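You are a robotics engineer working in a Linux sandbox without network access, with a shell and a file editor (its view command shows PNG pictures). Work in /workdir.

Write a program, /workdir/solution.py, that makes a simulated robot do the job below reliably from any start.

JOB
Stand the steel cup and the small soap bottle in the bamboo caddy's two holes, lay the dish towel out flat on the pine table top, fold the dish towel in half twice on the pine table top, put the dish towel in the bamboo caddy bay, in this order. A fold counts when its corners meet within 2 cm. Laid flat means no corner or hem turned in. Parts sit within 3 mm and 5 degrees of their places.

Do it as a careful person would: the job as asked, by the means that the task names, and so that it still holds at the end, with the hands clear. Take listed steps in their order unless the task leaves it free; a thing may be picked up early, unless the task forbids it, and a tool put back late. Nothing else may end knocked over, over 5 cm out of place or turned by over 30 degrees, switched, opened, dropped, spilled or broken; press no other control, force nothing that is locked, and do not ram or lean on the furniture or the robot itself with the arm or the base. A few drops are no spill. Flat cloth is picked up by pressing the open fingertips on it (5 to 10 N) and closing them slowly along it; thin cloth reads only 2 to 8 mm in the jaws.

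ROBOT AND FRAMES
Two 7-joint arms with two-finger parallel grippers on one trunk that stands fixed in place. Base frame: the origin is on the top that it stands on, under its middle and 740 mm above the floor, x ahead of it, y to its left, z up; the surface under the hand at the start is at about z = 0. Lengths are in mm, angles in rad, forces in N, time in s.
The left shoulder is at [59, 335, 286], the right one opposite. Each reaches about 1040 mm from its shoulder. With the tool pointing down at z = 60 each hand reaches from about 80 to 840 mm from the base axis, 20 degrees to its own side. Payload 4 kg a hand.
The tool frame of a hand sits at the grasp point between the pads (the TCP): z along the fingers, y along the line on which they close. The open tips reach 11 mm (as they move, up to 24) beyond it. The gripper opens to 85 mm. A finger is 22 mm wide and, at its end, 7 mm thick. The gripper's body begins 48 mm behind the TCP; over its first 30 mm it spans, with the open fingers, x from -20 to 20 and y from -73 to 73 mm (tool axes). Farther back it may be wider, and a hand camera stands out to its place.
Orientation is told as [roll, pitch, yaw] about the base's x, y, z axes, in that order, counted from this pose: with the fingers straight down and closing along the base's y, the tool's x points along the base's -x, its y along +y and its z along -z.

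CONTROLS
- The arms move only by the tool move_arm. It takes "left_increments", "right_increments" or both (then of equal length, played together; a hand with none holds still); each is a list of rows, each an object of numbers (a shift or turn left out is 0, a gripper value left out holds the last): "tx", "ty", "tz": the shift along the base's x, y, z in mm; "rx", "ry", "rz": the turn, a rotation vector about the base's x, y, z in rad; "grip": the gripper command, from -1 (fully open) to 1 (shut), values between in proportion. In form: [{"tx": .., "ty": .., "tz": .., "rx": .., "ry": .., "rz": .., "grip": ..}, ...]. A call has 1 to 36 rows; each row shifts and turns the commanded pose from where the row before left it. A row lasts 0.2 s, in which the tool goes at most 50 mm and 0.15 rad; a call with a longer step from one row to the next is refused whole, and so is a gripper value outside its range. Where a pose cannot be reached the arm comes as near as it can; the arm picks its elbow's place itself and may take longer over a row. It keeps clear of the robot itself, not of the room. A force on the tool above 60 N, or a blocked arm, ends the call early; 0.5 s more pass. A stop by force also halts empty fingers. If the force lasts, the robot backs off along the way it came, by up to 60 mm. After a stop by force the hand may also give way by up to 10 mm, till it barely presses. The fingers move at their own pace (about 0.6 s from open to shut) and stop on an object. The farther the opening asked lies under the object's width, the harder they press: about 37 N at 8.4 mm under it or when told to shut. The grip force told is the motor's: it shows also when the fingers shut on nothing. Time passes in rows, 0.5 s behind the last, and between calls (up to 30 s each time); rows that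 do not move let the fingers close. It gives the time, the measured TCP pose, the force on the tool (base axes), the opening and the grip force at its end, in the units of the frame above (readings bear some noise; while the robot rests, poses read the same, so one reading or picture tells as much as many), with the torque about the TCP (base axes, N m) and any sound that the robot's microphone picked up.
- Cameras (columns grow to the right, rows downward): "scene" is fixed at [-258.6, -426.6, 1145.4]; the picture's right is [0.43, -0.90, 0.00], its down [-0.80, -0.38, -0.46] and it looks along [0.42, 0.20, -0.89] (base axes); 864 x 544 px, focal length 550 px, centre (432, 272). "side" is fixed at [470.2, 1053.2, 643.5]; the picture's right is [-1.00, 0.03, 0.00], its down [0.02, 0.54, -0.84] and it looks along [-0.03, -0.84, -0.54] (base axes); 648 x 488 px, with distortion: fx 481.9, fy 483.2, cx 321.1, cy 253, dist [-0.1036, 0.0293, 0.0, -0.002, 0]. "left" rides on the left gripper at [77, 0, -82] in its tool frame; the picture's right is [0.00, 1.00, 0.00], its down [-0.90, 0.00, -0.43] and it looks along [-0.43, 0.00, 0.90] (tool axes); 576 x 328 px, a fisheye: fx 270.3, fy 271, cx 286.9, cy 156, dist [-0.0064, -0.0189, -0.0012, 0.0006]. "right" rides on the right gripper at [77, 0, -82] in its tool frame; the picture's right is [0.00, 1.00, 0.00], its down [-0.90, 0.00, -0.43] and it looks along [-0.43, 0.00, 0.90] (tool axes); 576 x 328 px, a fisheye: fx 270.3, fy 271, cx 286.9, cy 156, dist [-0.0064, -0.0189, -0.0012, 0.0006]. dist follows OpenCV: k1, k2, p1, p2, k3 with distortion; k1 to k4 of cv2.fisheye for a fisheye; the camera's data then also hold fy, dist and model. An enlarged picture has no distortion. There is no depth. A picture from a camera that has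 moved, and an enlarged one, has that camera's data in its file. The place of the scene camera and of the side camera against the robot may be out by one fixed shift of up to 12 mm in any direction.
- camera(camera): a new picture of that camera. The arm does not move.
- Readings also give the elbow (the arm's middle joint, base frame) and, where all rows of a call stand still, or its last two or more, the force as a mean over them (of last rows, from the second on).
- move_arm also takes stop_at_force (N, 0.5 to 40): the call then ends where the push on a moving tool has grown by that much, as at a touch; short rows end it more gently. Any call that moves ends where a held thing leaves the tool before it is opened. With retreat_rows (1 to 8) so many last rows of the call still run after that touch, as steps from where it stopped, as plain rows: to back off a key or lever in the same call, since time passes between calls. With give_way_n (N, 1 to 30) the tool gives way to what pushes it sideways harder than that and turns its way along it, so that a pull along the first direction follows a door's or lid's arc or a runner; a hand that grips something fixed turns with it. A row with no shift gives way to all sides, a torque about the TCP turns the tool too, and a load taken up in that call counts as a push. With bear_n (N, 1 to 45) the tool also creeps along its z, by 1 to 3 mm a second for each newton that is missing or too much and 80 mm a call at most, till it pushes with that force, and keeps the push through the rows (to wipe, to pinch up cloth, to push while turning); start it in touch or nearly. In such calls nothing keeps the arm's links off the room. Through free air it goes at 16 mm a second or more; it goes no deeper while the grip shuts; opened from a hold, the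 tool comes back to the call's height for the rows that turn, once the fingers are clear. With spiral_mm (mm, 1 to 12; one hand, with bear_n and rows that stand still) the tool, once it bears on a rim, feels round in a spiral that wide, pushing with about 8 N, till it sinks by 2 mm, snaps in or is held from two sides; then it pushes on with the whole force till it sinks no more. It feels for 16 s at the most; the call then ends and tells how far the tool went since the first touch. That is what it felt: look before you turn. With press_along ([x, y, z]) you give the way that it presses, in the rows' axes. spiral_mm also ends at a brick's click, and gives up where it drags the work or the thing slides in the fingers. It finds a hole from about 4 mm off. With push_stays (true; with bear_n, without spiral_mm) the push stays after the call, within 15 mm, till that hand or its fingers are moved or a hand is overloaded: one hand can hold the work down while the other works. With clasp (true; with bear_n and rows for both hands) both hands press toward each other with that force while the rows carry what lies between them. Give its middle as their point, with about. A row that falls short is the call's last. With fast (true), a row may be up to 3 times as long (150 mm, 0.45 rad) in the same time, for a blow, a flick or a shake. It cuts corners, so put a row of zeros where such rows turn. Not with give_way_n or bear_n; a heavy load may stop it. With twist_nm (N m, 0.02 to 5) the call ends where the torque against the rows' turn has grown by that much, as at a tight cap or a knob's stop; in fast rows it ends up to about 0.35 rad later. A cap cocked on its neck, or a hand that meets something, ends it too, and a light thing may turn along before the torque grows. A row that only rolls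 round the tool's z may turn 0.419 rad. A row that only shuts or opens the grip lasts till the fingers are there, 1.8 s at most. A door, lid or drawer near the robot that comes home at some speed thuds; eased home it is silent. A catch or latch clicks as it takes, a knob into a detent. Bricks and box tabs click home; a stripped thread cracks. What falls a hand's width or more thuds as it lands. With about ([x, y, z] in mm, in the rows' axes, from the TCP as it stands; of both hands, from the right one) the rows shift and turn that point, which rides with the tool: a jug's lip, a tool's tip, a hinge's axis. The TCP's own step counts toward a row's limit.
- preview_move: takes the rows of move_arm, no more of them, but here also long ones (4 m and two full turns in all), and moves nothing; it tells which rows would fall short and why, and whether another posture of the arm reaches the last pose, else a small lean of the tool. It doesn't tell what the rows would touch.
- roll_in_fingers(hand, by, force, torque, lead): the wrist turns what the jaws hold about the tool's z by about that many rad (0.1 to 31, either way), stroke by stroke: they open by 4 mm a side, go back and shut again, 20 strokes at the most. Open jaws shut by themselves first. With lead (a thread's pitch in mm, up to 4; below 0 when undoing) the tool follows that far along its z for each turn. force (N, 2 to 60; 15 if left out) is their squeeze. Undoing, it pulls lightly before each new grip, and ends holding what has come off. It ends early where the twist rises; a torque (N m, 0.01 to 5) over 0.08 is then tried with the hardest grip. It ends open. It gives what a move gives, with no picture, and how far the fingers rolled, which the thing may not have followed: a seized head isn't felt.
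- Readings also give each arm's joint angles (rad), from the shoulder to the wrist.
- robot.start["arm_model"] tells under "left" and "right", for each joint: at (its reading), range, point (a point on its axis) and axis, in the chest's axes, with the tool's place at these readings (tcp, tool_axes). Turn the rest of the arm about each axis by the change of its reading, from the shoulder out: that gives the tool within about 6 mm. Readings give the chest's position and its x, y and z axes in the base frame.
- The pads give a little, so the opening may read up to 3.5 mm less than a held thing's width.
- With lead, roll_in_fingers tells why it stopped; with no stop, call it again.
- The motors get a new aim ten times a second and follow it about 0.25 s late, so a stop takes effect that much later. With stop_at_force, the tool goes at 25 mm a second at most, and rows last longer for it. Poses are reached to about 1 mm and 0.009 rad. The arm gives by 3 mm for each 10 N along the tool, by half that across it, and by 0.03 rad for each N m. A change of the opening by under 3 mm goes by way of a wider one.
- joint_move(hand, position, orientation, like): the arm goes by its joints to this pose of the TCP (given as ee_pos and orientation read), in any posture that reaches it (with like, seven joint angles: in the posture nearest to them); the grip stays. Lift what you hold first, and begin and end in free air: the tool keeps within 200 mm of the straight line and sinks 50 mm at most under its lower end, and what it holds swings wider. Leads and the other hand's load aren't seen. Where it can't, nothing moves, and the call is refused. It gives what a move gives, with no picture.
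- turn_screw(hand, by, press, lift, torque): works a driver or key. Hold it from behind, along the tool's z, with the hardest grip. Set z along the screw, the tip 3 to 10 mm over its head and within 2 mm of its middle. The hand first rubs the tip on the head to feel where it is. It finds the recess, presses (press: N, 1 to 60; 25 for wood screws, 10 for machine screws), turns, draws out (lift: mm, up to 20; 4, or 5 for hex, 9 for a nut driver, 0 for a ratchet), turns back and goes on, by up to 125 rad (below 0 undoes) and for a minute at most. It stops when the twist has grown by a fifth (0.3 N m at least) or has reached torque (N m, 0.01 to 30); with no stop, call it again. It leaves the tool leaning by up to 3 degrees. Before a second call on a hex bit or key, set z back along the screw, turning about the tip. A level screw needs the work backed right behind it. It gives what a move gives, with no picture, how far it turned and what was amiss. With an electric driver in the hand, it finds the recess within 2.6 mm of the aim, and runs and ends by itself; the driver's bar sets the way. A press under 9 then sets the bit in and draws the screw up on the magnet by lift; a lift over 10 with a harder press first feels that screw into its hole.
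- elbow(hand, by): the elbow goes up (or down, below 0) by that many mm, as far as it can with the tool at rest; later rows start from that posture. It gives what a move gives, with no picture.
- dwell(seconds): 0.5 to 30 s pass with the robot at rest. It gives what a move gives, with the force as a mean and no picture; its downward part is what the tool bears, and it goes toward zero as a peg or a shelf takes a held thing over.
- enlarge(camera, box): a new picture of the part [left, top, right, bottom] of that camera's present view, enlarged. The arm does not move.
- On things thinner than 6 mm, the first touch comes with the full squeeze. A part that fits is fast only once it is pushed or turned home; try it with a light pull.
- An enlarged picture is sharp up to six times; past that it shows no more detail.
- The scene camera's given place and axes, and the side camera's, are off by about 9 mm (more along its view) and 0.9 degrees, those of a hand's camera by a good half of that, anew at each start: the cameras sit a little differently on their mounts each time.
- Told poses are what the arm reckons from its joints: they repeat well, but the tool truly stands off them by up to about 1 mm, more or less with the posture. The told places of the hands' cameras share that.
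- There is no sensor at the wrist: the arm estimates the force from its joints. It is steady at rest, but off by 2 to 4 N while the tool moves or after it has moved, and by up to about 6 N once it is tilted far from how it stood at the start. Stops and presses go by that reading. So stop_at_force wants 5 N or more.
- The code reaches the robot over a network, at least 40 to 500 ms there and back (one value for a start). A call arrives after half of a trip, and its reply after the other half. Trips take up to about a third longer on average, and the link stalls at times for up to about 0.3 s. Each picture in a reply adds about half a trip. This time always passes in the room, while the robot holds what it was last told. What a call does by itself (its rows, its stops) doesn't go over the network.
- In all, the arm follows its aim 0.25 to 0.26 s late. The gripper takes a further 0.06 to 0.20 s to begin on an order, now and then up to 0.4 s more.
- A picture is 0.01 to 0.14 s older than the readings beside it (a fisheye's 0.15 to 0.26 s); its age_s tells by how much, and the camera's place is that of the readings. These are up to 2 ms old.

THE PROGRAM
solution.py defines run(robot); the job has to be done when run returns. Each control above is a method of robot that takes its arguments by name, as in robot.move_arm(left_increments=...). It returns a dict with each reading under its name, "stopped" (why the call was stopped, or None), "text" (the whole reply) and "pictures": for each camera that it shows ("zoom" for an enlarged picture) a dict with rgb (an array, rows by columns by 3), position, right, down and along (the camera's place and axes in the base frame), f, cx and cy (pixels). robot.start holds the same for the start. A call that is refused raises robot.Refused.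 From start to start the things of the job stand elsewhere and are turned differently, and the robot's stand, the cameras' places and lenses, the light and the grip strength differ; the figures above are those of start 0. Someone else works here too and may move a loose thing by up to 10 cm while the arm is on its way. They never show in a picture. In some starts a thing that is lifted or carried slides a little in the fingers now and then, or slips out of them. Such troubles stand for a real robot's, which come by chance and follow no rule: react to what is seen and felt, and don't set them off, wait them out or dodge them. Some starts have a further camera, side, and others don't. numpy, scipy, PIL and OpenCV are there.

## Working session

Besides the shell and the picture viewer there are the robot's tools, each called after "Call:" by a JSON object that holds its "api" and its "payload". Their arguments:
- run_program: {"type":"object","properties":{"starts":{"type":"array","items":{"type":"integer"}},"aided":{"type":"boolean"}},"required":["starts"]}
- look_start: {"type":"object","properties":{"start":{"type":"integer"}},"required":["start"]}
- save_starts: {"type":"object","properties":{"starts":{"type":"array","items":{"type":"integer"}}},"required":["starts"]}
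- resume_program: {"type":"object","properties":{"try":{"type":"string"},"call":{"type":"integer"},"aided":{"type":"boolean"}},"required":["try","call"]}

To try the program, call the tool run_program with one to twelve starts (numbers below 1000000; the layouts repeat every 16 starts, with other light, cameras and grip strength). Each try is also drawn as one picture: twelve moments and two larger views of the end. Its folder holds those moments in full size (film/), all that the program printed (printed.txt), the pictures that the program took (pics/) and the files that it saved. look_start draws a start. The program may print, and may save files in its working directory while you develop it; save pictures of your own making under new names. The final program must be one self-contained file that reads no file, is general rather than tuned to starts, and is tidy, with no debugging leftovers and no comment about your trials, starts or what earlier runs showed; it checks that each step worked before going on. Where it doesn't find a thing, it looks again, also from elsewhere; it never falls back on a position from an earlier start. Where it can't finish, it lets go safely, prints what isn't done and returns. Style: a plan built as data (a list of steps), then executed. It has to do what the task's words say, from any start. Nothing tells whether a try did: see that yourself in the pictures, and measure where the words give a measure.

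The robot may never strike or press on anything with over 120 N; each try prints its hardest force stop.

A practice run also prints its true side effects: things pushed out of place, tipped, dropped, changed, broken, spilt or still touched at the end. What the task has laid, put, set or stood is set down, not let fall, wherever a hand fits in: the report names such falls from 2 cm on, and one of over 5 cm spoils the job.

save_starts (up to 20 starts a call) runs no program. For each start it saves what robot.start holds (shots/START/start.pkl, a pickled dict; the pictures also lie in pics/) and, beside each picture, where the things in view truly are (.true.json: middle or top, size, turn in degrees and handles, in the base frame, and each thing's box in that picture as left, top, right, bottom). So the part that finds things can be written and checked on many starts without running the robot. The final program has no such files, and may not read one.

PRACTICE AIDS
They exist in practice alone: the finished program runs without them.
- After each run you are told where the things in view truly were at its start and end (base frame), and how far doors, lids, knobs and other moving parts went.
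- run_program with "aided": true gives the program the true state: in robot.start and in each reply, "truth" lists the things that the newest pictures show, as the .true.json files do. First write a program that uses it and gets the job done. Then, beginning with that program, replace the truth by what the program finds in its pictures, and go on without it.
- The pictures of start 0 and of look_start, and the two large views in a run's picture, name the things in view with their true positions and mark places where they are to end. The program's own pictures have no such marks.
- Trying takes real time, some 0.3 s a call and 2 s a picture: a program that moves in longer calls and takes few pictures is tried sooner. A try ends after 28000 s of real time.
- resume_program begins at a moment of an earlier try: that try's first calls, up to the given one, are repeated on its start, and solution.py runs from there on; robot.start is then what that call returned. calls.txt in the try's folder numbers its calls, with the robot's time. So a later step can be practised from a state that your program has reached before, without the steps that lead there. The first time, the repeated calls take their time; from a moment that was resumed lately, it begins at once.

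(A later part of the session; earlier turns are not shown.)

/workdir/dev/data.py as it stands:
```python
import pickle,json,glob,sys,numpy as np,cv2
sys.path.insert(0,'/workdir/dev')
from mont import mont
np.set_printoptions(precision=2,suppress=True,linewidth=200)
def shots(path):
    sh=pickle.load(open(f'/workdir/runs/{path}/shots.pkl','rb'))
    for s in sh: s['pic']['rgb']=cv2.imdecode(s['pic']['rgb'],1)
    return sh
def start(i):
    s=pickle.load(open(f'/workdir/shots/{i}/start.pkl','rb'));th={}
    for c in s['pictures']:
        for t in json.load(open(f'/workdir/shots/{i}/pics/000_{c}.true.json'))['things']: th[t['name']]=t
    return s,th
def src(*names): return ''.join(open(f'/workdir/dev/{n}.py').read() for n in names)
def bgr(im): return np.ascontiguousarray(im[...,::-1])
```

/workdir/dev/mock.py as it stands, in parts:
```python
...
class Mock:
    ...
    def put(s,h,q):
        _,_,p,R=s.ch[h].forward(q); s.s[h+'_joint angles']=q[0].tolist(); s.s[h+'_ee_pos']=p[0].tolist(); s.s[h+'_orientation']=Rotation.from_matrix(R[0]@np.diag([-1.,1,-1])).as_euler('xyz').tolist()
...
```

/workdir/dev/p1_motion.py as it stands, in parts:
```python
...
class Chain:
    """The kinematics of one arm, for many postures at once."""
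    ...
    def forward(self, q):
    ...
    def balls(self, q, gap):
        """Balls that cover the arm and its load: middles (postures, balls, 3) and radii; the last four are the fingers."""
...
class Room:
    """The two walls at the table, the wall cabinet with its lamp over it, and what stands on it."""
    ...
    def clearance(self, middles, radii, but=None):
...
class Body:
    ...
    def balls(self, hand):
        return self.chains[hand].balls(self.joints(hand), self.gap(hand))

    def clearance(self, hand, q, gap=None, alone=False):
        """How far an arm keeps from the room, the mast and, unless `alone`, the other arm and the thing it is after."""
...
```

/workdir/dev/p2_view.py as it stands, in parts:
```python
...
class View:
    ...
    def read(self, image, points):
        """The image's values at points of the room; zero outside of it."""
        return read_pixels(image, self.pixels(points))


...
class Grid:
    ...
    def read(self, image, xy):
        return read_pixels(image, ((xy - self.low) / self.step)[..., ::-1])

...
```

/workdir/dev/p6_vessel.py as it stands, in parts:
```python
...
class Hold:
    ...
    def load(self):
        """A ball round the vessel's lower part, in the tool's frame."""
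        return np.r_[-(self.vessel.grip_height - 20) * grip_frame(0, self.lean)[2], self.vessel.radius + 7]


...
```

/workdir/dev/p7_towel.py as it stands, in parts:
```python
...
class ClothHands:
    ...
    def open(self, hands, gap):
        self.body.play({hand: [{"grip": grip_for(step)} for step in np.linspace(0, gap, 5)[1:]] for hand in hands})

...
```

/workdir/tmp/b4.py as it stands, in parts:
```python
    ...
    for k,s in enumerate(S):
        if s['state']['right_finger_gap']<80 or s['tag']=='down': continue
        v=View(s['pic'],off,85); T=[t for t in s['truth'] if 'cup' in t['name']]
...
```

```bash
cd /workdir; cat tmp/pk.py; echo ----; cat tmp/pf.py; echo ----; cat tmp/pv.py; echo ---; cat tmp/views.py; echo ---; cat tmp/m9.py | head -20; sed -n 36,46p runs/039_start167/calls.txt | cut -c1-260; cat runs/039_start167/notes.txt | cut -c1-150 | head -30
```

```text
exec(open('/workdir/tmp/views.py').read())
import os
# packets seen from the survey height -> tmp/pk.pkl
runs=[os.path.basename(p) for r in sys.argv[1:] for p in sorted(glob.glob(f'/workdir/runs/{r}_start*'))]
out=[]
for r in runs:
    if not os.path.exists(f'/workdir/runs/{r}/shots.pkl'): continue
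    sh=shots(r)
    for n,v,w in towel_views([r]):
        k=int(n.split()[1]); t=sh[k]['tag']
        if t in('fold1','fold2','turned','stow'): out.append(dict(name=f"{r.replace('_start','.')}:{k}",tag=t,pic=dict(sh[k]['pic']),position=v.position,axes=v.axes,gap=v.gap,c=np.array(w['own_corners']),w=w))
pickle.dump(out,open('/workdir/tmp/pk.pkl','wb')); print(len(out), out[0]['pic']['rgb'].shape, out[0]['pic']['f'])
----
exec(open('/workdir/tmp/pv.py').read().split("if __name__")[0])
def note(*a): pass
def cloth(e):
    r,s=e['name'].split(':')[0].split('.'); return Cloth([mk(e)],room_of(f'x_start{s} 0'))
tag=sys.argv[1]
if tag=='fold1':
    rows=[]
    for e in D:
        if e['tag']!=tag: continue
        cl=cloth(e); near=min(cl.sides(),key=lambda s:s[0].p[0]+s[1].p[0]); c=e['c']; out=[]
        for k in near:
            i=np.argsort(np.linalg.norm(c[:,:2]-k.p,axis=1))[:2]; i=i[np.argsort(c[i,2])]; dd=c[i[1]]-c[i[0]]
            out.append(f"true {dist(*c[i]):3.0f} ({dd[:2]@k.long:3.0f},{dd[:2]@k.short:3.0f},{dd[2]:3.0f}) lag {cl.lag(k):2.0f} bl {k.blunt:4.1f} sc {k.score:.2f}")
        f2=[ALL(x['c']) for x in D if x['tag']=='fold2' and x['name'].split(':')[0]==e['name'].split(':')[0]]
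        rows.append((f2[0] if f2 else 999,e['name'],np.round(cl.box()[1:3]),*out))
    for r in sorted(rows,key=lambda r:r[0]): print(f'{r[0]:4.0f}',*r[1:],sep=' | ')
else:
    for e in sorted([e for e in D if e['tag']==tag],key=lambda e:ALL(e['c'])):
        cl=cloth(e); c=e['c']; ks=[k for s in cl.sides() for k in s]; k=min(ks,key=lambda k:dist(k.p,np.median(c[:,:2],axis=0)))
        print(e['name'],f"{ALL(c):4.0f} xy {ALL(c[:,:2]):4.0f}",np.round(cl.box()[1:3],1),f"lag {cl.lag(k):2.0f} bl {k.blunt:4.1f} sc {k.score:.2f} fill {cl.area/np.prod(cl.box()[1:3]):.3f}")
----
exec(open('/workdir/tmp/views.py').read())
D=pickle.load(open('/workdir/tmp/pk.pkl','rb'))
def mk(e):
    v=View(e['pic'],gap=e['gap']); v.position,v.axes=e['position'],e['axes']; return v
def ALL(c): return max(dist(a,b) for a,b in combinations(c,2))
if __name__=='__main__':
    E=sorted([e for e in D if e['tag']==sys.argv[1] and ALL(e['c'])<80],key=lambda e:ALL(e['c'])); ims=[]; size=240; half=55
    for e in E:
        v=mk(e); c=e['c']; mid=c[np.argmin(c[:,2]),:2]+[20,-20]; G=Grid(mid-half,mid+half,2*half/size)
        im=np.clip(bgr(v.read(v.rgb,G.level(6))[::-1,::-1])*1.2,0,255).astype(np.uint8)[:size,:size].copy()
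        for i,p in enumerate(c):
            q=v.at_height(p[:2],p[2],6); cv2.circle(im,tuple((size-1-(q-G.low)/G.step)[::-1].round().astype(int).tolist()),2,[(255,0,0),(0,0,255),(0,160,0),(255,0,255)][i],-1)
        cv2.putText(im,f"{e['name']} {ALL(c):.0f}",(4,14),0,.45,(255,255,0),1); ims.append(im)
    mont(ims,'/workdir/tmp/a.png',8,size); print(len(ims))
---
import sys,time,os; sys.path.insert(0,'/workdir/dev')
from data import *
exec(src('p0_head','p1_motion','p2_view','p3_find'))
def towel_views(pats,tags=None):
    out=[]
    cache=pickle.load(open('/workdir/tmp/mo.pkl','rb')) if os.path.exists('/workdir/tmp/mo.pkl') else {}
    for pat in pats:
      for r in sorted(glob.glob('/workdir/runs/'+pat)):
        r=r.split('/')[-1]
        if not os.path.exists(f'/workdir/runs/{r}/shots.pkl'): continue
        for k,s in enumerate(shots(r)):
            if s['cam'] in('scene','side') or s['kind']!='enlarge' or (tags and s['tag'] not in tags): continue
            w=[t for t in s['truth'] or [] if t['name']=='dish towel']
            if not w: continue
            gap=s['state'][s['cam']+'_finger_gap']; key=(r.split('start')[1],s['cam'])
            if cache.get(key) is None and gap>80: cache[key]=mount_offset(View(s['pic'],gap=gap))
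            out.append((f'{r} {k}',View(s['pic'],cache.get(key),gap),w[0]))
    pickle.dump(cache,open('/workdir/tmp/mo.pkl','wb'))
    return out
exec(src('p4_cloth'))
def room_of(name):
    _,th=start(int(name.split('start')[1].split()[0])%16); T=th['pine table top']['top']; return Room(T[0]+390,T[1]-610)
def draw(name,v,w,cl,cs,half=200,size=440):
    c=cl.middle(); G=Grid(c-half,c+half,2*half/size); im=np.clip(bgr(v.read(v.rgb,G.level(2))[::-1,::-1])*1.25,0,255).astype(np.uint8)
    P=lambda p:tuple((size-1-(np.asarray(p)[:2]-G.low)/G.step)[::-1].round().astype(int).tolist())
    cv2.polylines(im,[np.array([P(p) for p in cl.outline()])],True,(255,255,255),1)
    for k,p in enumerate(w['own_corners']): cv2.circle(im,P(p),3,(0,255,0),-1); cv2.putText(im,str(k),P(np.array(p[:2])+[4,-4]),0,.5,(0,255,0),1)
    for k in cs:
        cv2.line(im,P(k.p),P(k.p+40*k.long),(0,0,255),1); cv2.line(im,P(k.p),P(k.p+k.inset*k.short),(255,0,0),2); cv2.putText(im,f'{k.score:.2f}',P(k.p-20*(k.long+k.short)+[0,12]),0,.5,(255,255,0),2)
    cv2.putText(im,name,(4,16),0,.5,(255,255,0),1); return im
---
exec(open('/workdir/dev/mock.py').read())
def note(*a):
    if str(a[0]).startswith('X st'): print(a[1:],end=' ')
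def watch(*a): pass
class Rect(Cloth):
    def __init__(s,room,lo,hi,ax):
        s.grid=g=Grid((60,room.right),(room.back+12,room.right+1260),1.5); s.mask=((g.xy>lo)&(g.xy<hi)).all(-1); s.cover=s.mask.astype(np.float32); s.area=s.mask.sum()*2.25; s.share=s.area/411/291
        s.white=s.cover*(np.abs((g.xy[...,ax]-lo[ax]-34+29.5)%59-29.5)<7).astype(np.float32); s.seen=np.ones_like(s.cover)
    def shift_to(s,*a,**k): return np.zeros(2)
_C=Cloth
for i,sg in product(map(int,sys.argv[1:]),(-1,1)):
    m=Mock(i); d,b,site=begin(m); fake(site); t=ClothHands(site); H=t.home; Cloth=lambda *a:None; site.inspect_caddy=lambda:site.eyes.look_round('right',site.caddy.place((-110,0)),280); Eyes.picture=lambda s,h:None
    site.empty=[]; site.note_caddy(site.caddy)
    def at_(lo,hi,ax):
        def sv():
            t.cloth=Rect(b.room,lo,hi,ax); sp=t.cloth.middle(); t.park('right'); t.eyes.look('left',sp,410); return t.cloth
        t.survey=sv
    F=Folder(t); W=Stower(t); print('layout',i,sg,H,end=' '); V['face']=sg
    for name,f,lo,hi,ax in (('2',F.twice,H+[125,-205],H+[275,205],0),('stow',W.stow,H+[125,0],H+[275,210],0)):
        at_(lo,hi,ax); t0=m.t; s0=m.swings; c0=time.time()
36 100.4 s move_arm
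37 102.4 s move_arm
38 108.6 s joint_move
39 112.8 s joint_move
40 114.2 s move_arm
41 114.6 s enlarge
42 116.6 s move_arm
43 118.7 s move_arm
44 120.9 s move_arm
45 122.3 s move_arm
46 124.9 s move_arm
{'short1': 2, 'inset2': 76, 'lean2': (0.0, -0.3), 'bite2': Bite(depth=47, gap=55, step=3, follow=1), 'scoop': 23, 'z0': 6, 'c0': True, 'z1': 6, 'z2': 
== spread #3 @7 12 250 429 4|339 354 1|435 242 2|289 250 1 o 0.22 top 62 P 116 146 ALL 263 A0.22 box[269. 149.]
pull right [411. -68.]
take right [294. 248.] -0.7 0 [-3.  3.]
gap [3.2]
== spread #6 @31 82 210 232 1|355 350 1|472 17 2|419 -102 4 o 0.61 top 33 P 187 130 ALL 457 A0.61 box[429. 216.]
take left [379. 325.] -0.8 -0.25 [ 5. -1.]
take right [503.   3.] 2.3 -0.3 [12. -3.]
gap [31.6, 32.5]
TROUBLE the towel is not in the fingers
== spread #9 @53 141 210 232 1|358 356 1|472 16 2|425 -103 4 o 0.62 top 32 P 193 128 ALL 464 A0.64 box[438. 216.]
take left [239. 190.] -0.7 -0.25 [ 0. -1.]
take right [413. -88.] 2.8 -0.3 [-2.  3.]
gap [2.3, 2.0]
lay [] 42
taut 334
== spread #14 @85 218 281 227 1|553 191 1|589 -161 3|296 -174 1 o 0.93 top 33 P 274 293 ALL 495 A0.94 box[406. 300.] flaw3.4
take left [572. 169.] -1.6 -0.25 [-4.  0.]
take right [ 592. -117.] 2.0 -0.3 [-4. -1.]
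gap [2.3, 2.9]
lay ['left', 'right'] 42
taut 341
opened #17 @107 292 571 232 1|322 227 3|306 -177 18|538 -172 15 o 0.84 top 24 P 249 232 ALL 488 
swept #18 @109 294 571 232 1|301 225 15|280 -177 1|538 -172 15 o 0.95 top 24 P 270 258 ALL 502 
press [np.float64(4.0), np.float64(5.0)]
== spread #19 @118 313 571 232 1|294 224 17|280 -177 1|538 -172 15 o 0.95 top 24 P 278 258 ALL 502 A0.97 box[414. 299.] flaw2.5
take left [574. 192.] -2.0 -0.3 [-6. -3.]
take right [ 552. -138.] -1.7 0 [-3. 12.]
gap [3.2, 2.3]
lay ['left', 'right'] 42
```

```bash
cd /workdir; cat > tmp/lamp.py <<'E'
import pickle,sys,numpy as np
L=pickle.load(open(f'/workdir/runs/{sys.argv[1]}/log.pkl','rb'))
for k,e in enumerate(L):
    s=e['state']
    if 'left_elbow' not in s: continue
    hot=max(s['left_elbow'][2],s['right_elbow'][2])>585 and False
    if (s['stopped'] and not e['kw'].get('stop_at_force')) or (len(sys.argv)>2 and int(sys.argv[2])<=k<=int(sys.argv[3])):
        print(k,e['name'],s['time_s'],(s['stopped'] or '')[:70],'L',np.round(s['left_ee_pos']),'e',np.round(s['left_elbow']),'F',np.round(s['left_wrist_force']),'R',np.round(s['right_ee_pos']),'e',np.round(s['right_elbow']),'F',np.round(s['right_wrist_force']))
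E
python tmp/lamp.py 039_start167 34 47; ls runs/039_start167; cat runs/039_start167/printed.txt | tail -5; grep -c . runs/039_start167/calls.txt; python - <<'E'
import pickle
L=pickle.load(open('/workdir/runs/039_start167/log.pkl','rb'))
n={}
for e in L:
    for t in e['state'].get('truth') or []: n[t['name']]=t
for k,t in n.items(): print(k,{a:b for a,b in t.items() if a in('centre','top','size')})
E
```

```text
11 joint_move 30.2 stopped (right hand): the arm was blocked (forearm on something outsid L [460. 504. 180.] e [126. 566. 628.] F [-1.  1.  0.] R [ 267. -471.  120.] e [ 218. -527.  623.] F [ 0. -1.  0.]
35 move_arm 100.4  L [373. 308.  41.] e [394. 558. 402.] F [ 0. -0.  1.] R [ 460. -286.  180.] e [ 255. -543.  592.] F [-2.  0. -1.]
36 move_arm 102.4 stopped in row 6 (left hand): the force on the tool changed by as much L [376. 307.  24.] e [399. 555. 392.] F [-1.  2.  2.] R [ 460. -286.  180.] e [ 255. -543.  592.] F [-2. -0. -1.]
37 joint_move 108.6  L [376. 307.  24.] e [399. 555. 392.] F [0. 2. 1.] R [ 510. -137.  167.] e [ 392. -425.  526.] F [-1.  0.  0.]
38 joint_move 112.8  L [376. 307.  24.] e [399. 555. 392.] F [-0.  0.  1.] R [466.  17. 114.] e [ 442. -227.  429.] F [0. 1. 0.]
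39 move_arm 114.2  L [376. 307.  24.] e [399. 555. 392.] F [-0.  0.  2.] R [466.  17. 115.] e [ 441. -225.  431.] F [-0.  2. -0.]
41 move_arm 116.6  L [376. 307.  24.] e [399. 555. 392.] F [-1. -1.  2.] R [497.  -8.  41.] e [ 460. -249.  389.] F [-2.  2. -1.]
42 move_arm 118.7 stopped in row 6 (right hand): the force on the tool changed by as muc L [376. 307.  24.] e [399. 555. 392.] F [ 0. -1.  0.] R [498.  -7.  24.] e [ 463. -247.  377.] F [-1.  1. -1.]
43 move_arm 120.9 stopped in row 4 (right hand): the held thing left the tool; the comma L [376. 306.  26.] e [398. 556. 395.] F [-0.  1.  4.] R [498.  -6.  26.] e [ 462. -246.  380.] F [-2.  0.  0.]
44 move_arm 122.3  L [375. 306.  37.] e [395. 555. 404.] F [-0.  0.  0.] R [498.  -5.  39.] e [ 460. -246.  388.] F [-3. -0. -2.]
45 move_arm 124.9  L [375. 306.  36.] e [396. 555. 404.] F [ 0.  0. -1.] R [498.  -6. 110.] e [ 448. -251.  429.] F [-2. -0. -1.]
46 move_arm 127.5  L [375. 306. 110.] e [373. 558. 453.] F [-2.  2. -0.] R [498.  -6. 110.] e [ 448. -251.  429.] F [-2.  1. -1.]
47 joint_move 131.2  L [375. 306. 110.] e [373. 557. 452.] F [ 0.  1. -0.] R [ 460. -287.  180.] e [ 260. -552.  582.] F [-0.  2.  0.]
calls.txt
film
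film.png
log.pkl
notes.txt
pics
printed.txt
shots.pkl
solution.py
TROUBLE TimeoutError()
151
steel brush cup {'centre': [27.0, -491.0, 43.0], 'size': [55.0, 55.0, 85.0]}
small soap bottle {'centre': [339.0, -553.0, 59.0], 'size': [42.0, 42.0, 118.0]}
dish towel {'centre': [412.0, -9.0, 1.0]}
pine table top {'top': [248.0, -25.0, 0.0], 'size': [1180.0, 790.0]}
bamboo caddy bay {'top': [344.0, -345.0, 6.0], 'size': [190.0, 246.0]}
bamboo caddy {'centre': [308.0, -345.0, 20.0], 'size': [206.0, 336.0, 40.0]}
```

```bash
cd /workdir; python tmp/lamp.py 039_start167 7 15; cat > tmp/lamp2.py <<'E'
exec(open('/workdir/dev/mock.py').read())
L=pickle.load(open('/workdir/runs/039_start167/log.pkl','rb'))
st,th=start(167) if 0 else start(7)
ch=Chain(st['arm_model']['right'],np.array(st['chest position'])); room=Room(248+390,-25-612)
print(L[11]['state']['stopped']); print(L[11]['kw'])
prev=[e for e in L[:11] if 'right_joint angles' in e['state']][-1]['state']
a=np.array(prev['right_joint angles']); b=np.array(L[11]['kw']['like']); c=np.array(L[11]['state']['right_joint angles']); print(a.round(2),b.round(2),c.round(2),sep='\n')
tr=np.linspace(a,b,9); m,r=ch.balls(tr,85); P=ch.forward(tr)[0]
print(room.clearance(m,r).round()); print(P[:,3].round()); m,r=ch.balls(c[None],85); print(room.clearance(m,r),ch.forward(c[None])[0][0,[3,5]].round(), (c-a)/(b-a))
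E
python tmp/lamp2.py; grep -l "blocked" runs/0[2-4]*/notes.txt | wc -l; python - <<'E'
import pickle,glob
for f in sorted(glob.glob('/workdir/runs/0[1-4]*/log.pkl')):
    try: L=pickle.load(open(f,'rb'))
    except Exception: continue
    for k,e in enumerate(L):
        s=e['state'].get('stopped') if isinstance(e,dict) else None
        if s and 'blocked' in s: print(f[14:26],k,e['name'],s[:95],[round(v) for v in e['state']['right_elbow']],[round(v) for v in e['state']['left_elbow']])
E
```

```text
7 joint_move 17.6  L [159. 460. 173.] e [142. 420. 689.] F [-0.  0.  0.] R [ 306. -570.  308.] e [  78. -371.  704.] F [-0.  1.  0.]
8 joint_move 20.5  L [460. 503. 180.] e [126. 567. 628.] F [-2.  0. -1.] R [ 306. -570.  308.] e [  78. -371.  704.] F [-1.  1.  0.]
9 move_arm 21.8  L [460. 503. 180.] e [126. 567. 628.] F [-1.  0. -0.] R [ 306. -570.  308.] e [  78. -371.  704.] F [-2.  1. -0.]
10 joint_move 24.0  L [460. 503. 180.] e [126. 566. 628.] F [-1.  0.  1.] R [ 177. -494.  120.] e [ 171. -506.  652.] F [ 1. -1.  1.]
11 joint_move 30.2 stopped (right hand): the arm was blocked (forearm on something outsid L [460. 504. 180.] e [126. 566. 628.] F [-1.  1.  0.] R [ 267. -471.  120.] e [ 218. -527.  623.] F [ 0. -1.  0.]
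12 joint_move 31.9  L [460. 504. 180.] e [126. 566. 628.] F [-1.  1. -0.] R [ 444. -472.  102.] e [ 234. -550.  599.] F [-1.  1. -2.]
13 joint_move 34.5  L [460. 504. 180.] e [126. 566. 628.] F [-0.  0. -0.] R [ 533. -222.  110.] e [ 365. -404.  567.] F [ 0. -2.  1.]
14 joint_move 37.2  L [460. 504. 180.] e [126. 566. 628.] F [-1. -1.  0.] R [441.  63. 117.] e [ 374. -191.  529.] F [ 0. -1. -0.]
15 joint_move 39.4  L [460. 504. 180.] e [126. 566. 628.] F [-1. -1.  0.] R [309. 266. 116.] e [292. -41. 485.] F [-1.  0.  0.]
43 move_arm 120.9 stopped in row 4 (right hand): the held thing left the tool; the comma L [376. 306.  26.] e [398. 556. 395.] F [-0.  1.  4.] R [498.  -6.  26.] e [ 462. -246.  380.] F [-2.  0.  0.]
stopped (right hand): the arm was blocked (forearm on something outside); the commanded pose is now the measured one
{'hand': 'right', 'position': [369.7195002836461, -359.2625814962128, 120.17301472596337], 'orientation': [0.49422775253222384, 0.21509025460265163, 1.2068338521695117], 'like': [-0.4567926507985418, 0.7620099572605176, -0.6314118428954013, 1.7301645523489455, 0.35953425518483517, 1.3440924248681756, -2.3241085415370746]}
[-0.98  0.52 -0.37  2.14  0.34  1.1  -2.23]
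[-0.46  0.76 -0.63  1.73  0.36  1.34 -2.32]
[-0.87  0.65 -0.61  1.96  0.41  1.23 -2.35]
[ 11.  -2. -11. -19. -21. -15.  -7.   1.  10.]
[[ 171. -506.  652.]
 [ 189. -507.  645.]
 [ 207. -506.  639.]
 [ 225. -503.  632.]
 [ 244. -499.  625.]
 [ 262. -493.  617.]
 [ 281. -485.  609.]
 [ 298. -475.  601.]
 [ 315. -463.  593.]]
[-6.45] [[ 217. -527.  623.]
 [ 422. -502.  385.]] [0.21 0.54 0.93 0.43 3.42 0.54 1.25]
1
029_start139 41 move_arm stopped in row 22 (left hand): the arm was blocked (upper arm on something outside); the comman [427, -493, 412] [244, 260, 658]
029_start139 42 move_arm stopped in row 2 (left hand): the arm was blocked (upper arm on something outside); the command [429, -496, 403] [245, 246, 654]
038_start151 23 joint_move stopped (right hand): the arm was blocked (hand on something outside); the commanded pose is no [-46, -400, 687] [130, 334, 701]
038_start151 24 joint_move stopped (right hand): the arm was blocked (hand on something outside); the commanded pose is no [-43, -400, 688] [130, 334, 701]
039_start167 11 joint_move stopped (right hand): the arm was blocked (forearm on something outside); the commanded pose is [218, -527, 623] [126, 566, 628]
```

```bash
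cd /workdir; grep -n "LAMP\|CABINET_DEPTH, \|MOST_TWIST" runs/039_start167/solution.py | head; diff <(sed -n '/def route/,/def lay_out/p' runs/039_start167/solution.py) <(sed -n '/def route/,/def lay_out/p' dev/p1_motion.py) | head -50; python tmp/lamp.py 038_start151 20 25 | cut -c1-250
```

```text
107:MOST_TWIST = 1.9
175:        return q[(self.slack(q) > 0) & (np.abs(q[:, 2]) < MOST_TWIST)]
209:    CABINET_DEPTH, CABINET_HEIGHT = 402.0, 676.0
210:    LAMP_FROM_WALL, LAMP_HALF, LAMP_HEIGHT = 360.0, 25.0, 660.0
217:        lamp = outside(self.LAMP_HEIGHT - z, np.abs(self.back - self.LAMP_FROM_WALL - x) - self.LAMP_HALF)
353:        return self.rate(hand, q, path, later)[0] >= max(merit, 0) and abs(q[0, 2]) < MOST_TWIST
20 move_arm 49.4  L [338. 165. 228.] e [130. 334. 701.] F [0. 1. 0.] R [  28. -491.   70.] e [-158. -446.  626.] F [-3. -2. -0.]
21 move_arm 51.1  L [338. 165. 228.] e [130. 334. 701.] F [ 1.  1. -0.] R [  28. -491.   71.] e [-158. -446.  627.] F [-2. -1.  0.]
22 move_arm 52.6  L [338. 165. 228.] e [130. 334. 701.] F [ 1.  0. -0.] R [  27. -491.  144.] e [ -86. -396.  675.] F [-1.  0. -2.]
23 joint_move 54.3 stopped (right hand): the arm was blocked (hand on something outside); L [338. 165. 227.] e [130. 334. 701.] F [1. 0. 0.] R [  60. -483.  164.] e [ -46. -400.  687.] F [-2.  0. -1.]
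24 joint_move 55.8 stopped (right hand): the arm was blocked (hand on something outside); L [338. 165. 228.] e [130. 334. 701.] F [2. 0. 0.] R [  53. -477.  161.] e [ -43. -400.  688.] F [-3.  1. -2.]
25 joint_move 58.1  L [338. 165. 227.] e [130. 334. 701.] F [ 1.  0. -0.] R [ 161. -564.  185.] e [  99. -258.  699.] F [-2. -0. -2.]
```

```bash
cd /workdir; grep -c "DOOR_FRAME" runs/038_start151/solution.py; cat >> tmp/lamp2.py <<'E'
print('like10',np.round(L[10]['kw']['like'],2)); a0=np.array(L[10]['kw']['like']); tr=np.linspace(a0,b,9); m,r=ch.balls(tr,85); print(room.clearance(m,r).round())
for k in range(10,17):
    if L[k]['name']=='joint_move': q=np.array([L[k]['kw']['like']]); print(k,q.round(2),room.clearance(*ch.balls(q,85)).round(), np.round(L[k]['state']['right_joint angles'],2))
E
python tmp/lamp2.py | tail -9; grep -n "def fake" -A4 runs/039_start167/solution.py
```

```text
2
 [ 422. -502.  385.]] [0.21 0.54 0.93 0.43 3.42 0.54 1.25]
like10 [-1.04  0.54 -0.46  2.13  0.37  1.11 -2.28]
[ 20.   6.  -5. -14. -18. -13.  -6.   1.  10.]
10 [[-1.04  0.54 -0.46  2.13  0.37  1.11 -2.28]] [20.] [-0.98  0.52 -0.37  2.14  0.34  1.1  -2.23]
11 [[-0.46  0.76 -0.63  1.73  0.36  1.34 -2.32]] [10.] [-0.87  0.65 -0.61  1.96  0.41  1.23 -2.35]
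12 [[-0.92  0.77 -0.91  1.81  0.7   1.03 -2.17]] [14.] [-0.87  0.74 -0.83  1.81  0.64  1.   -2.12]
13 [[-0.25  0.88 -0.85  1.5   0.64  1.19 -2.23]] [16.] [-0.22  0.85 -0.79  1.5   0.59  1.16 -2.2 ]
14 [[ 0.42  0.98 -0.8   1.19  0.59  1.35 -2.28]] [94.] [ 0.44  0.96 -0.76  1.2   0.56  1.33 -2.26]
15 [[ 0.89  1.11 -0.86  0.89  0.76  1.39 -2.2 ]] [125.] [ 0.92  1.09 -0.78  0.89  0.69  1.37 -2.17]
2011:def fake(site):
2012-    d=G['d']; b=site.body
2013-    if 'pine table top' not in d.th or 'dish towel' not in d.th: d.camera(camera='scene')
2014-    T=np.array(d.th['pine table top']['top']); b.room=Room(T[0]+390,T[1]-612); site.empty=[]; site.note_caddy(Caddy(T[:2]+[60,-320],0.))
2015-    for hand,chain in b.chains.items(): b.room.put(hand+' pillar',chain.points[1],chain.points[1,2]+55,rounding=50)
```

```bash
cd /workdir; cat > tmp/lamp3.py <<'E'
exec(open('/workdir/dev/mock.py').read())
L=pickle.load(open('/workdir/runs/038_start151/log.pkl','rb'))
st,th=start(7)
ch=Chain(st['arm_model']['right'],np.array(st['chest position'])); room=Room(248+390,-25-612)
room.put('p',ch.points[1],ch.points[1,2]+55,rounding=50)
for k in (22,23,24,25):
    s=L[k]['state']; q=np.array([s['right_joint angles']]); g=s['right_finger_gap']; m,r=ch.balls(q,g); _,_,p,R=ch.forward(q)
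    per=[room.clearance(np.concatenate([m[:,[j]*5]],1),r[[j]*5])[0] for j in range(len(r))]; j=np.argmin(per[4:-4])+4
    print(k,g,p.round(),'z',R[0,:,2].round(2),'x',R[0,:,0].round(2),'min',j,round(per[j]),m[0,j].round(), L[k]['kw'].get('position'))
E
python tmp/lamp3.py; cat runs/038_start151/printed.txt | tail -3; head -8 runs/038_start151/notes.txt | cut -c1-200; ls runs/038_start151/film | head -20
```

```text
22 54.8 [[  27. -491.  144.]] z [ 0.55  0.15 -0.83] x [0.8  0.21 0.56] min 7 17 [-141. -536.  399.] None
23 54.8 [[  60. -483.  163.]] z [ 0.44  0.29 -0.85] x [0.73 0.44 0.53] min 7 -20 [ -76. -573.  426.] [117.32672846527441, -426.2504882504125, 205.69343000609933]
24 54.8 [[  53. -478.  161.]] z [ 0.41  0.31 -0.86] x [0.73 0.45 0.51] min 7 -21 [ -73. -574.  427.] [11.212750669795014, -544.1869632325113, 191.7309189753155]
25 54.8 [[ 162. -564.  185.]] z [ 0.18 -0.26 -0.95] x [ 0.56  0.82 -0.12] min 8 55 [ 150. -546.  250.] [161.9260596398243, -564.2355241281792, 184.84295855164422]
TROUBLE TimeoutError()
confirm steel cup [0.53463802 1.338476  ]
confirm soap bottle [0.05531171 0.98901662]
vessels 122.3 []
{'short1': 5, 'inset2': 78, 'lean2': (-0.6, -0.3, 0.0), 'bite2': Bite(depth=52, gap=60, step=3, follow=1), 'scoop': 22}
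== spread #11 @62 132 250 429 4|339 354 1|435 242 2|289 250 1 o 0.22 top 62 P 116 146 ALL 263 A0.22 box[264. 147.]
pull right [414. -66.]
take right [296. 248.] -0.7 0 [-2.  0.]
gap [2.3]
00_0s.png
01_22s.png
02_56s.png
03_80s.png
04_112s.png
05_140s.png
06_198s.png
07_246s.png
08_319s.png
09_403s.png
10_559s.png
11_651s.png
```

```bash
cd /workdir; cat >> tmp/lamp3.py <<'E'
for k in (23,24,25):
    a=np.array(L[k-1]['state']['right_joint angles']); b=np.array(L[k]['kw']['like']); c=np.array(L[k]['state']['right_joint angles'])
    print(a.round(2),b.round(2),c.round(2),((c-a)/(b-a)).round(2),sep='\n'); print(room.clearance(*ch.balls(np.linspace(a,b,9),55)).round())
E
python tmp/lamp3.py | tail -15; grep -n "DOOR_F" runs/038_start151/solution.py
```

```text
[-2.68  0.4  -0.42  2.31 -0.22  0.98  2.68]
[-2.3   0.07 -1.07  2.3  -0.04  1.21  2.8 ]
[-2.51  0.31 -0.52  2.3  -0.16  1.05  2.64]
[ 0.45  0.25  0.15  1.99  0.31  0.3  -0.34]
[ 17.  -0. -13. -22. -26. -21.   9.  19.  14.]
[-2.51  0.31 -0.52  2.3  -0.16  1.05  2.64]
[-2.43 -0.19 -1.1   2.49  0.47  0.68  2.8 ]
[-2.49  0.31 -0.51  2.3  -0.13  1.05  2.62]
[ 0.19  0.01 -0.01  0.01  0.06 -0.   -0.1 ]
[-20. -16.  -9.  -0.  18.  30.  35.  42.  44.]
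[-2.49  0.31 -0.51  2.3  -0.13  1.05  2.62]
[-2.13 -0.18 -0.7   2.49 -0.5   0.55  2.8 ]
[-2.14 -0.18 -0.71  2.49 -0.51  0.55  2.82]
[0.96 1.01 1.05 1.   1.02 0.99 1.07]
[-21. -17. -11.  -2.  12.  33.  48.  46.  44.]
211:    DOOR_FROM_CORNER, DOOR_FRAME = 630.0, 30.0
216:        beside, behind = y - self.right - self.DOOR_FRAME, x - self.back + self.DOOR_FROM_CORNER
```

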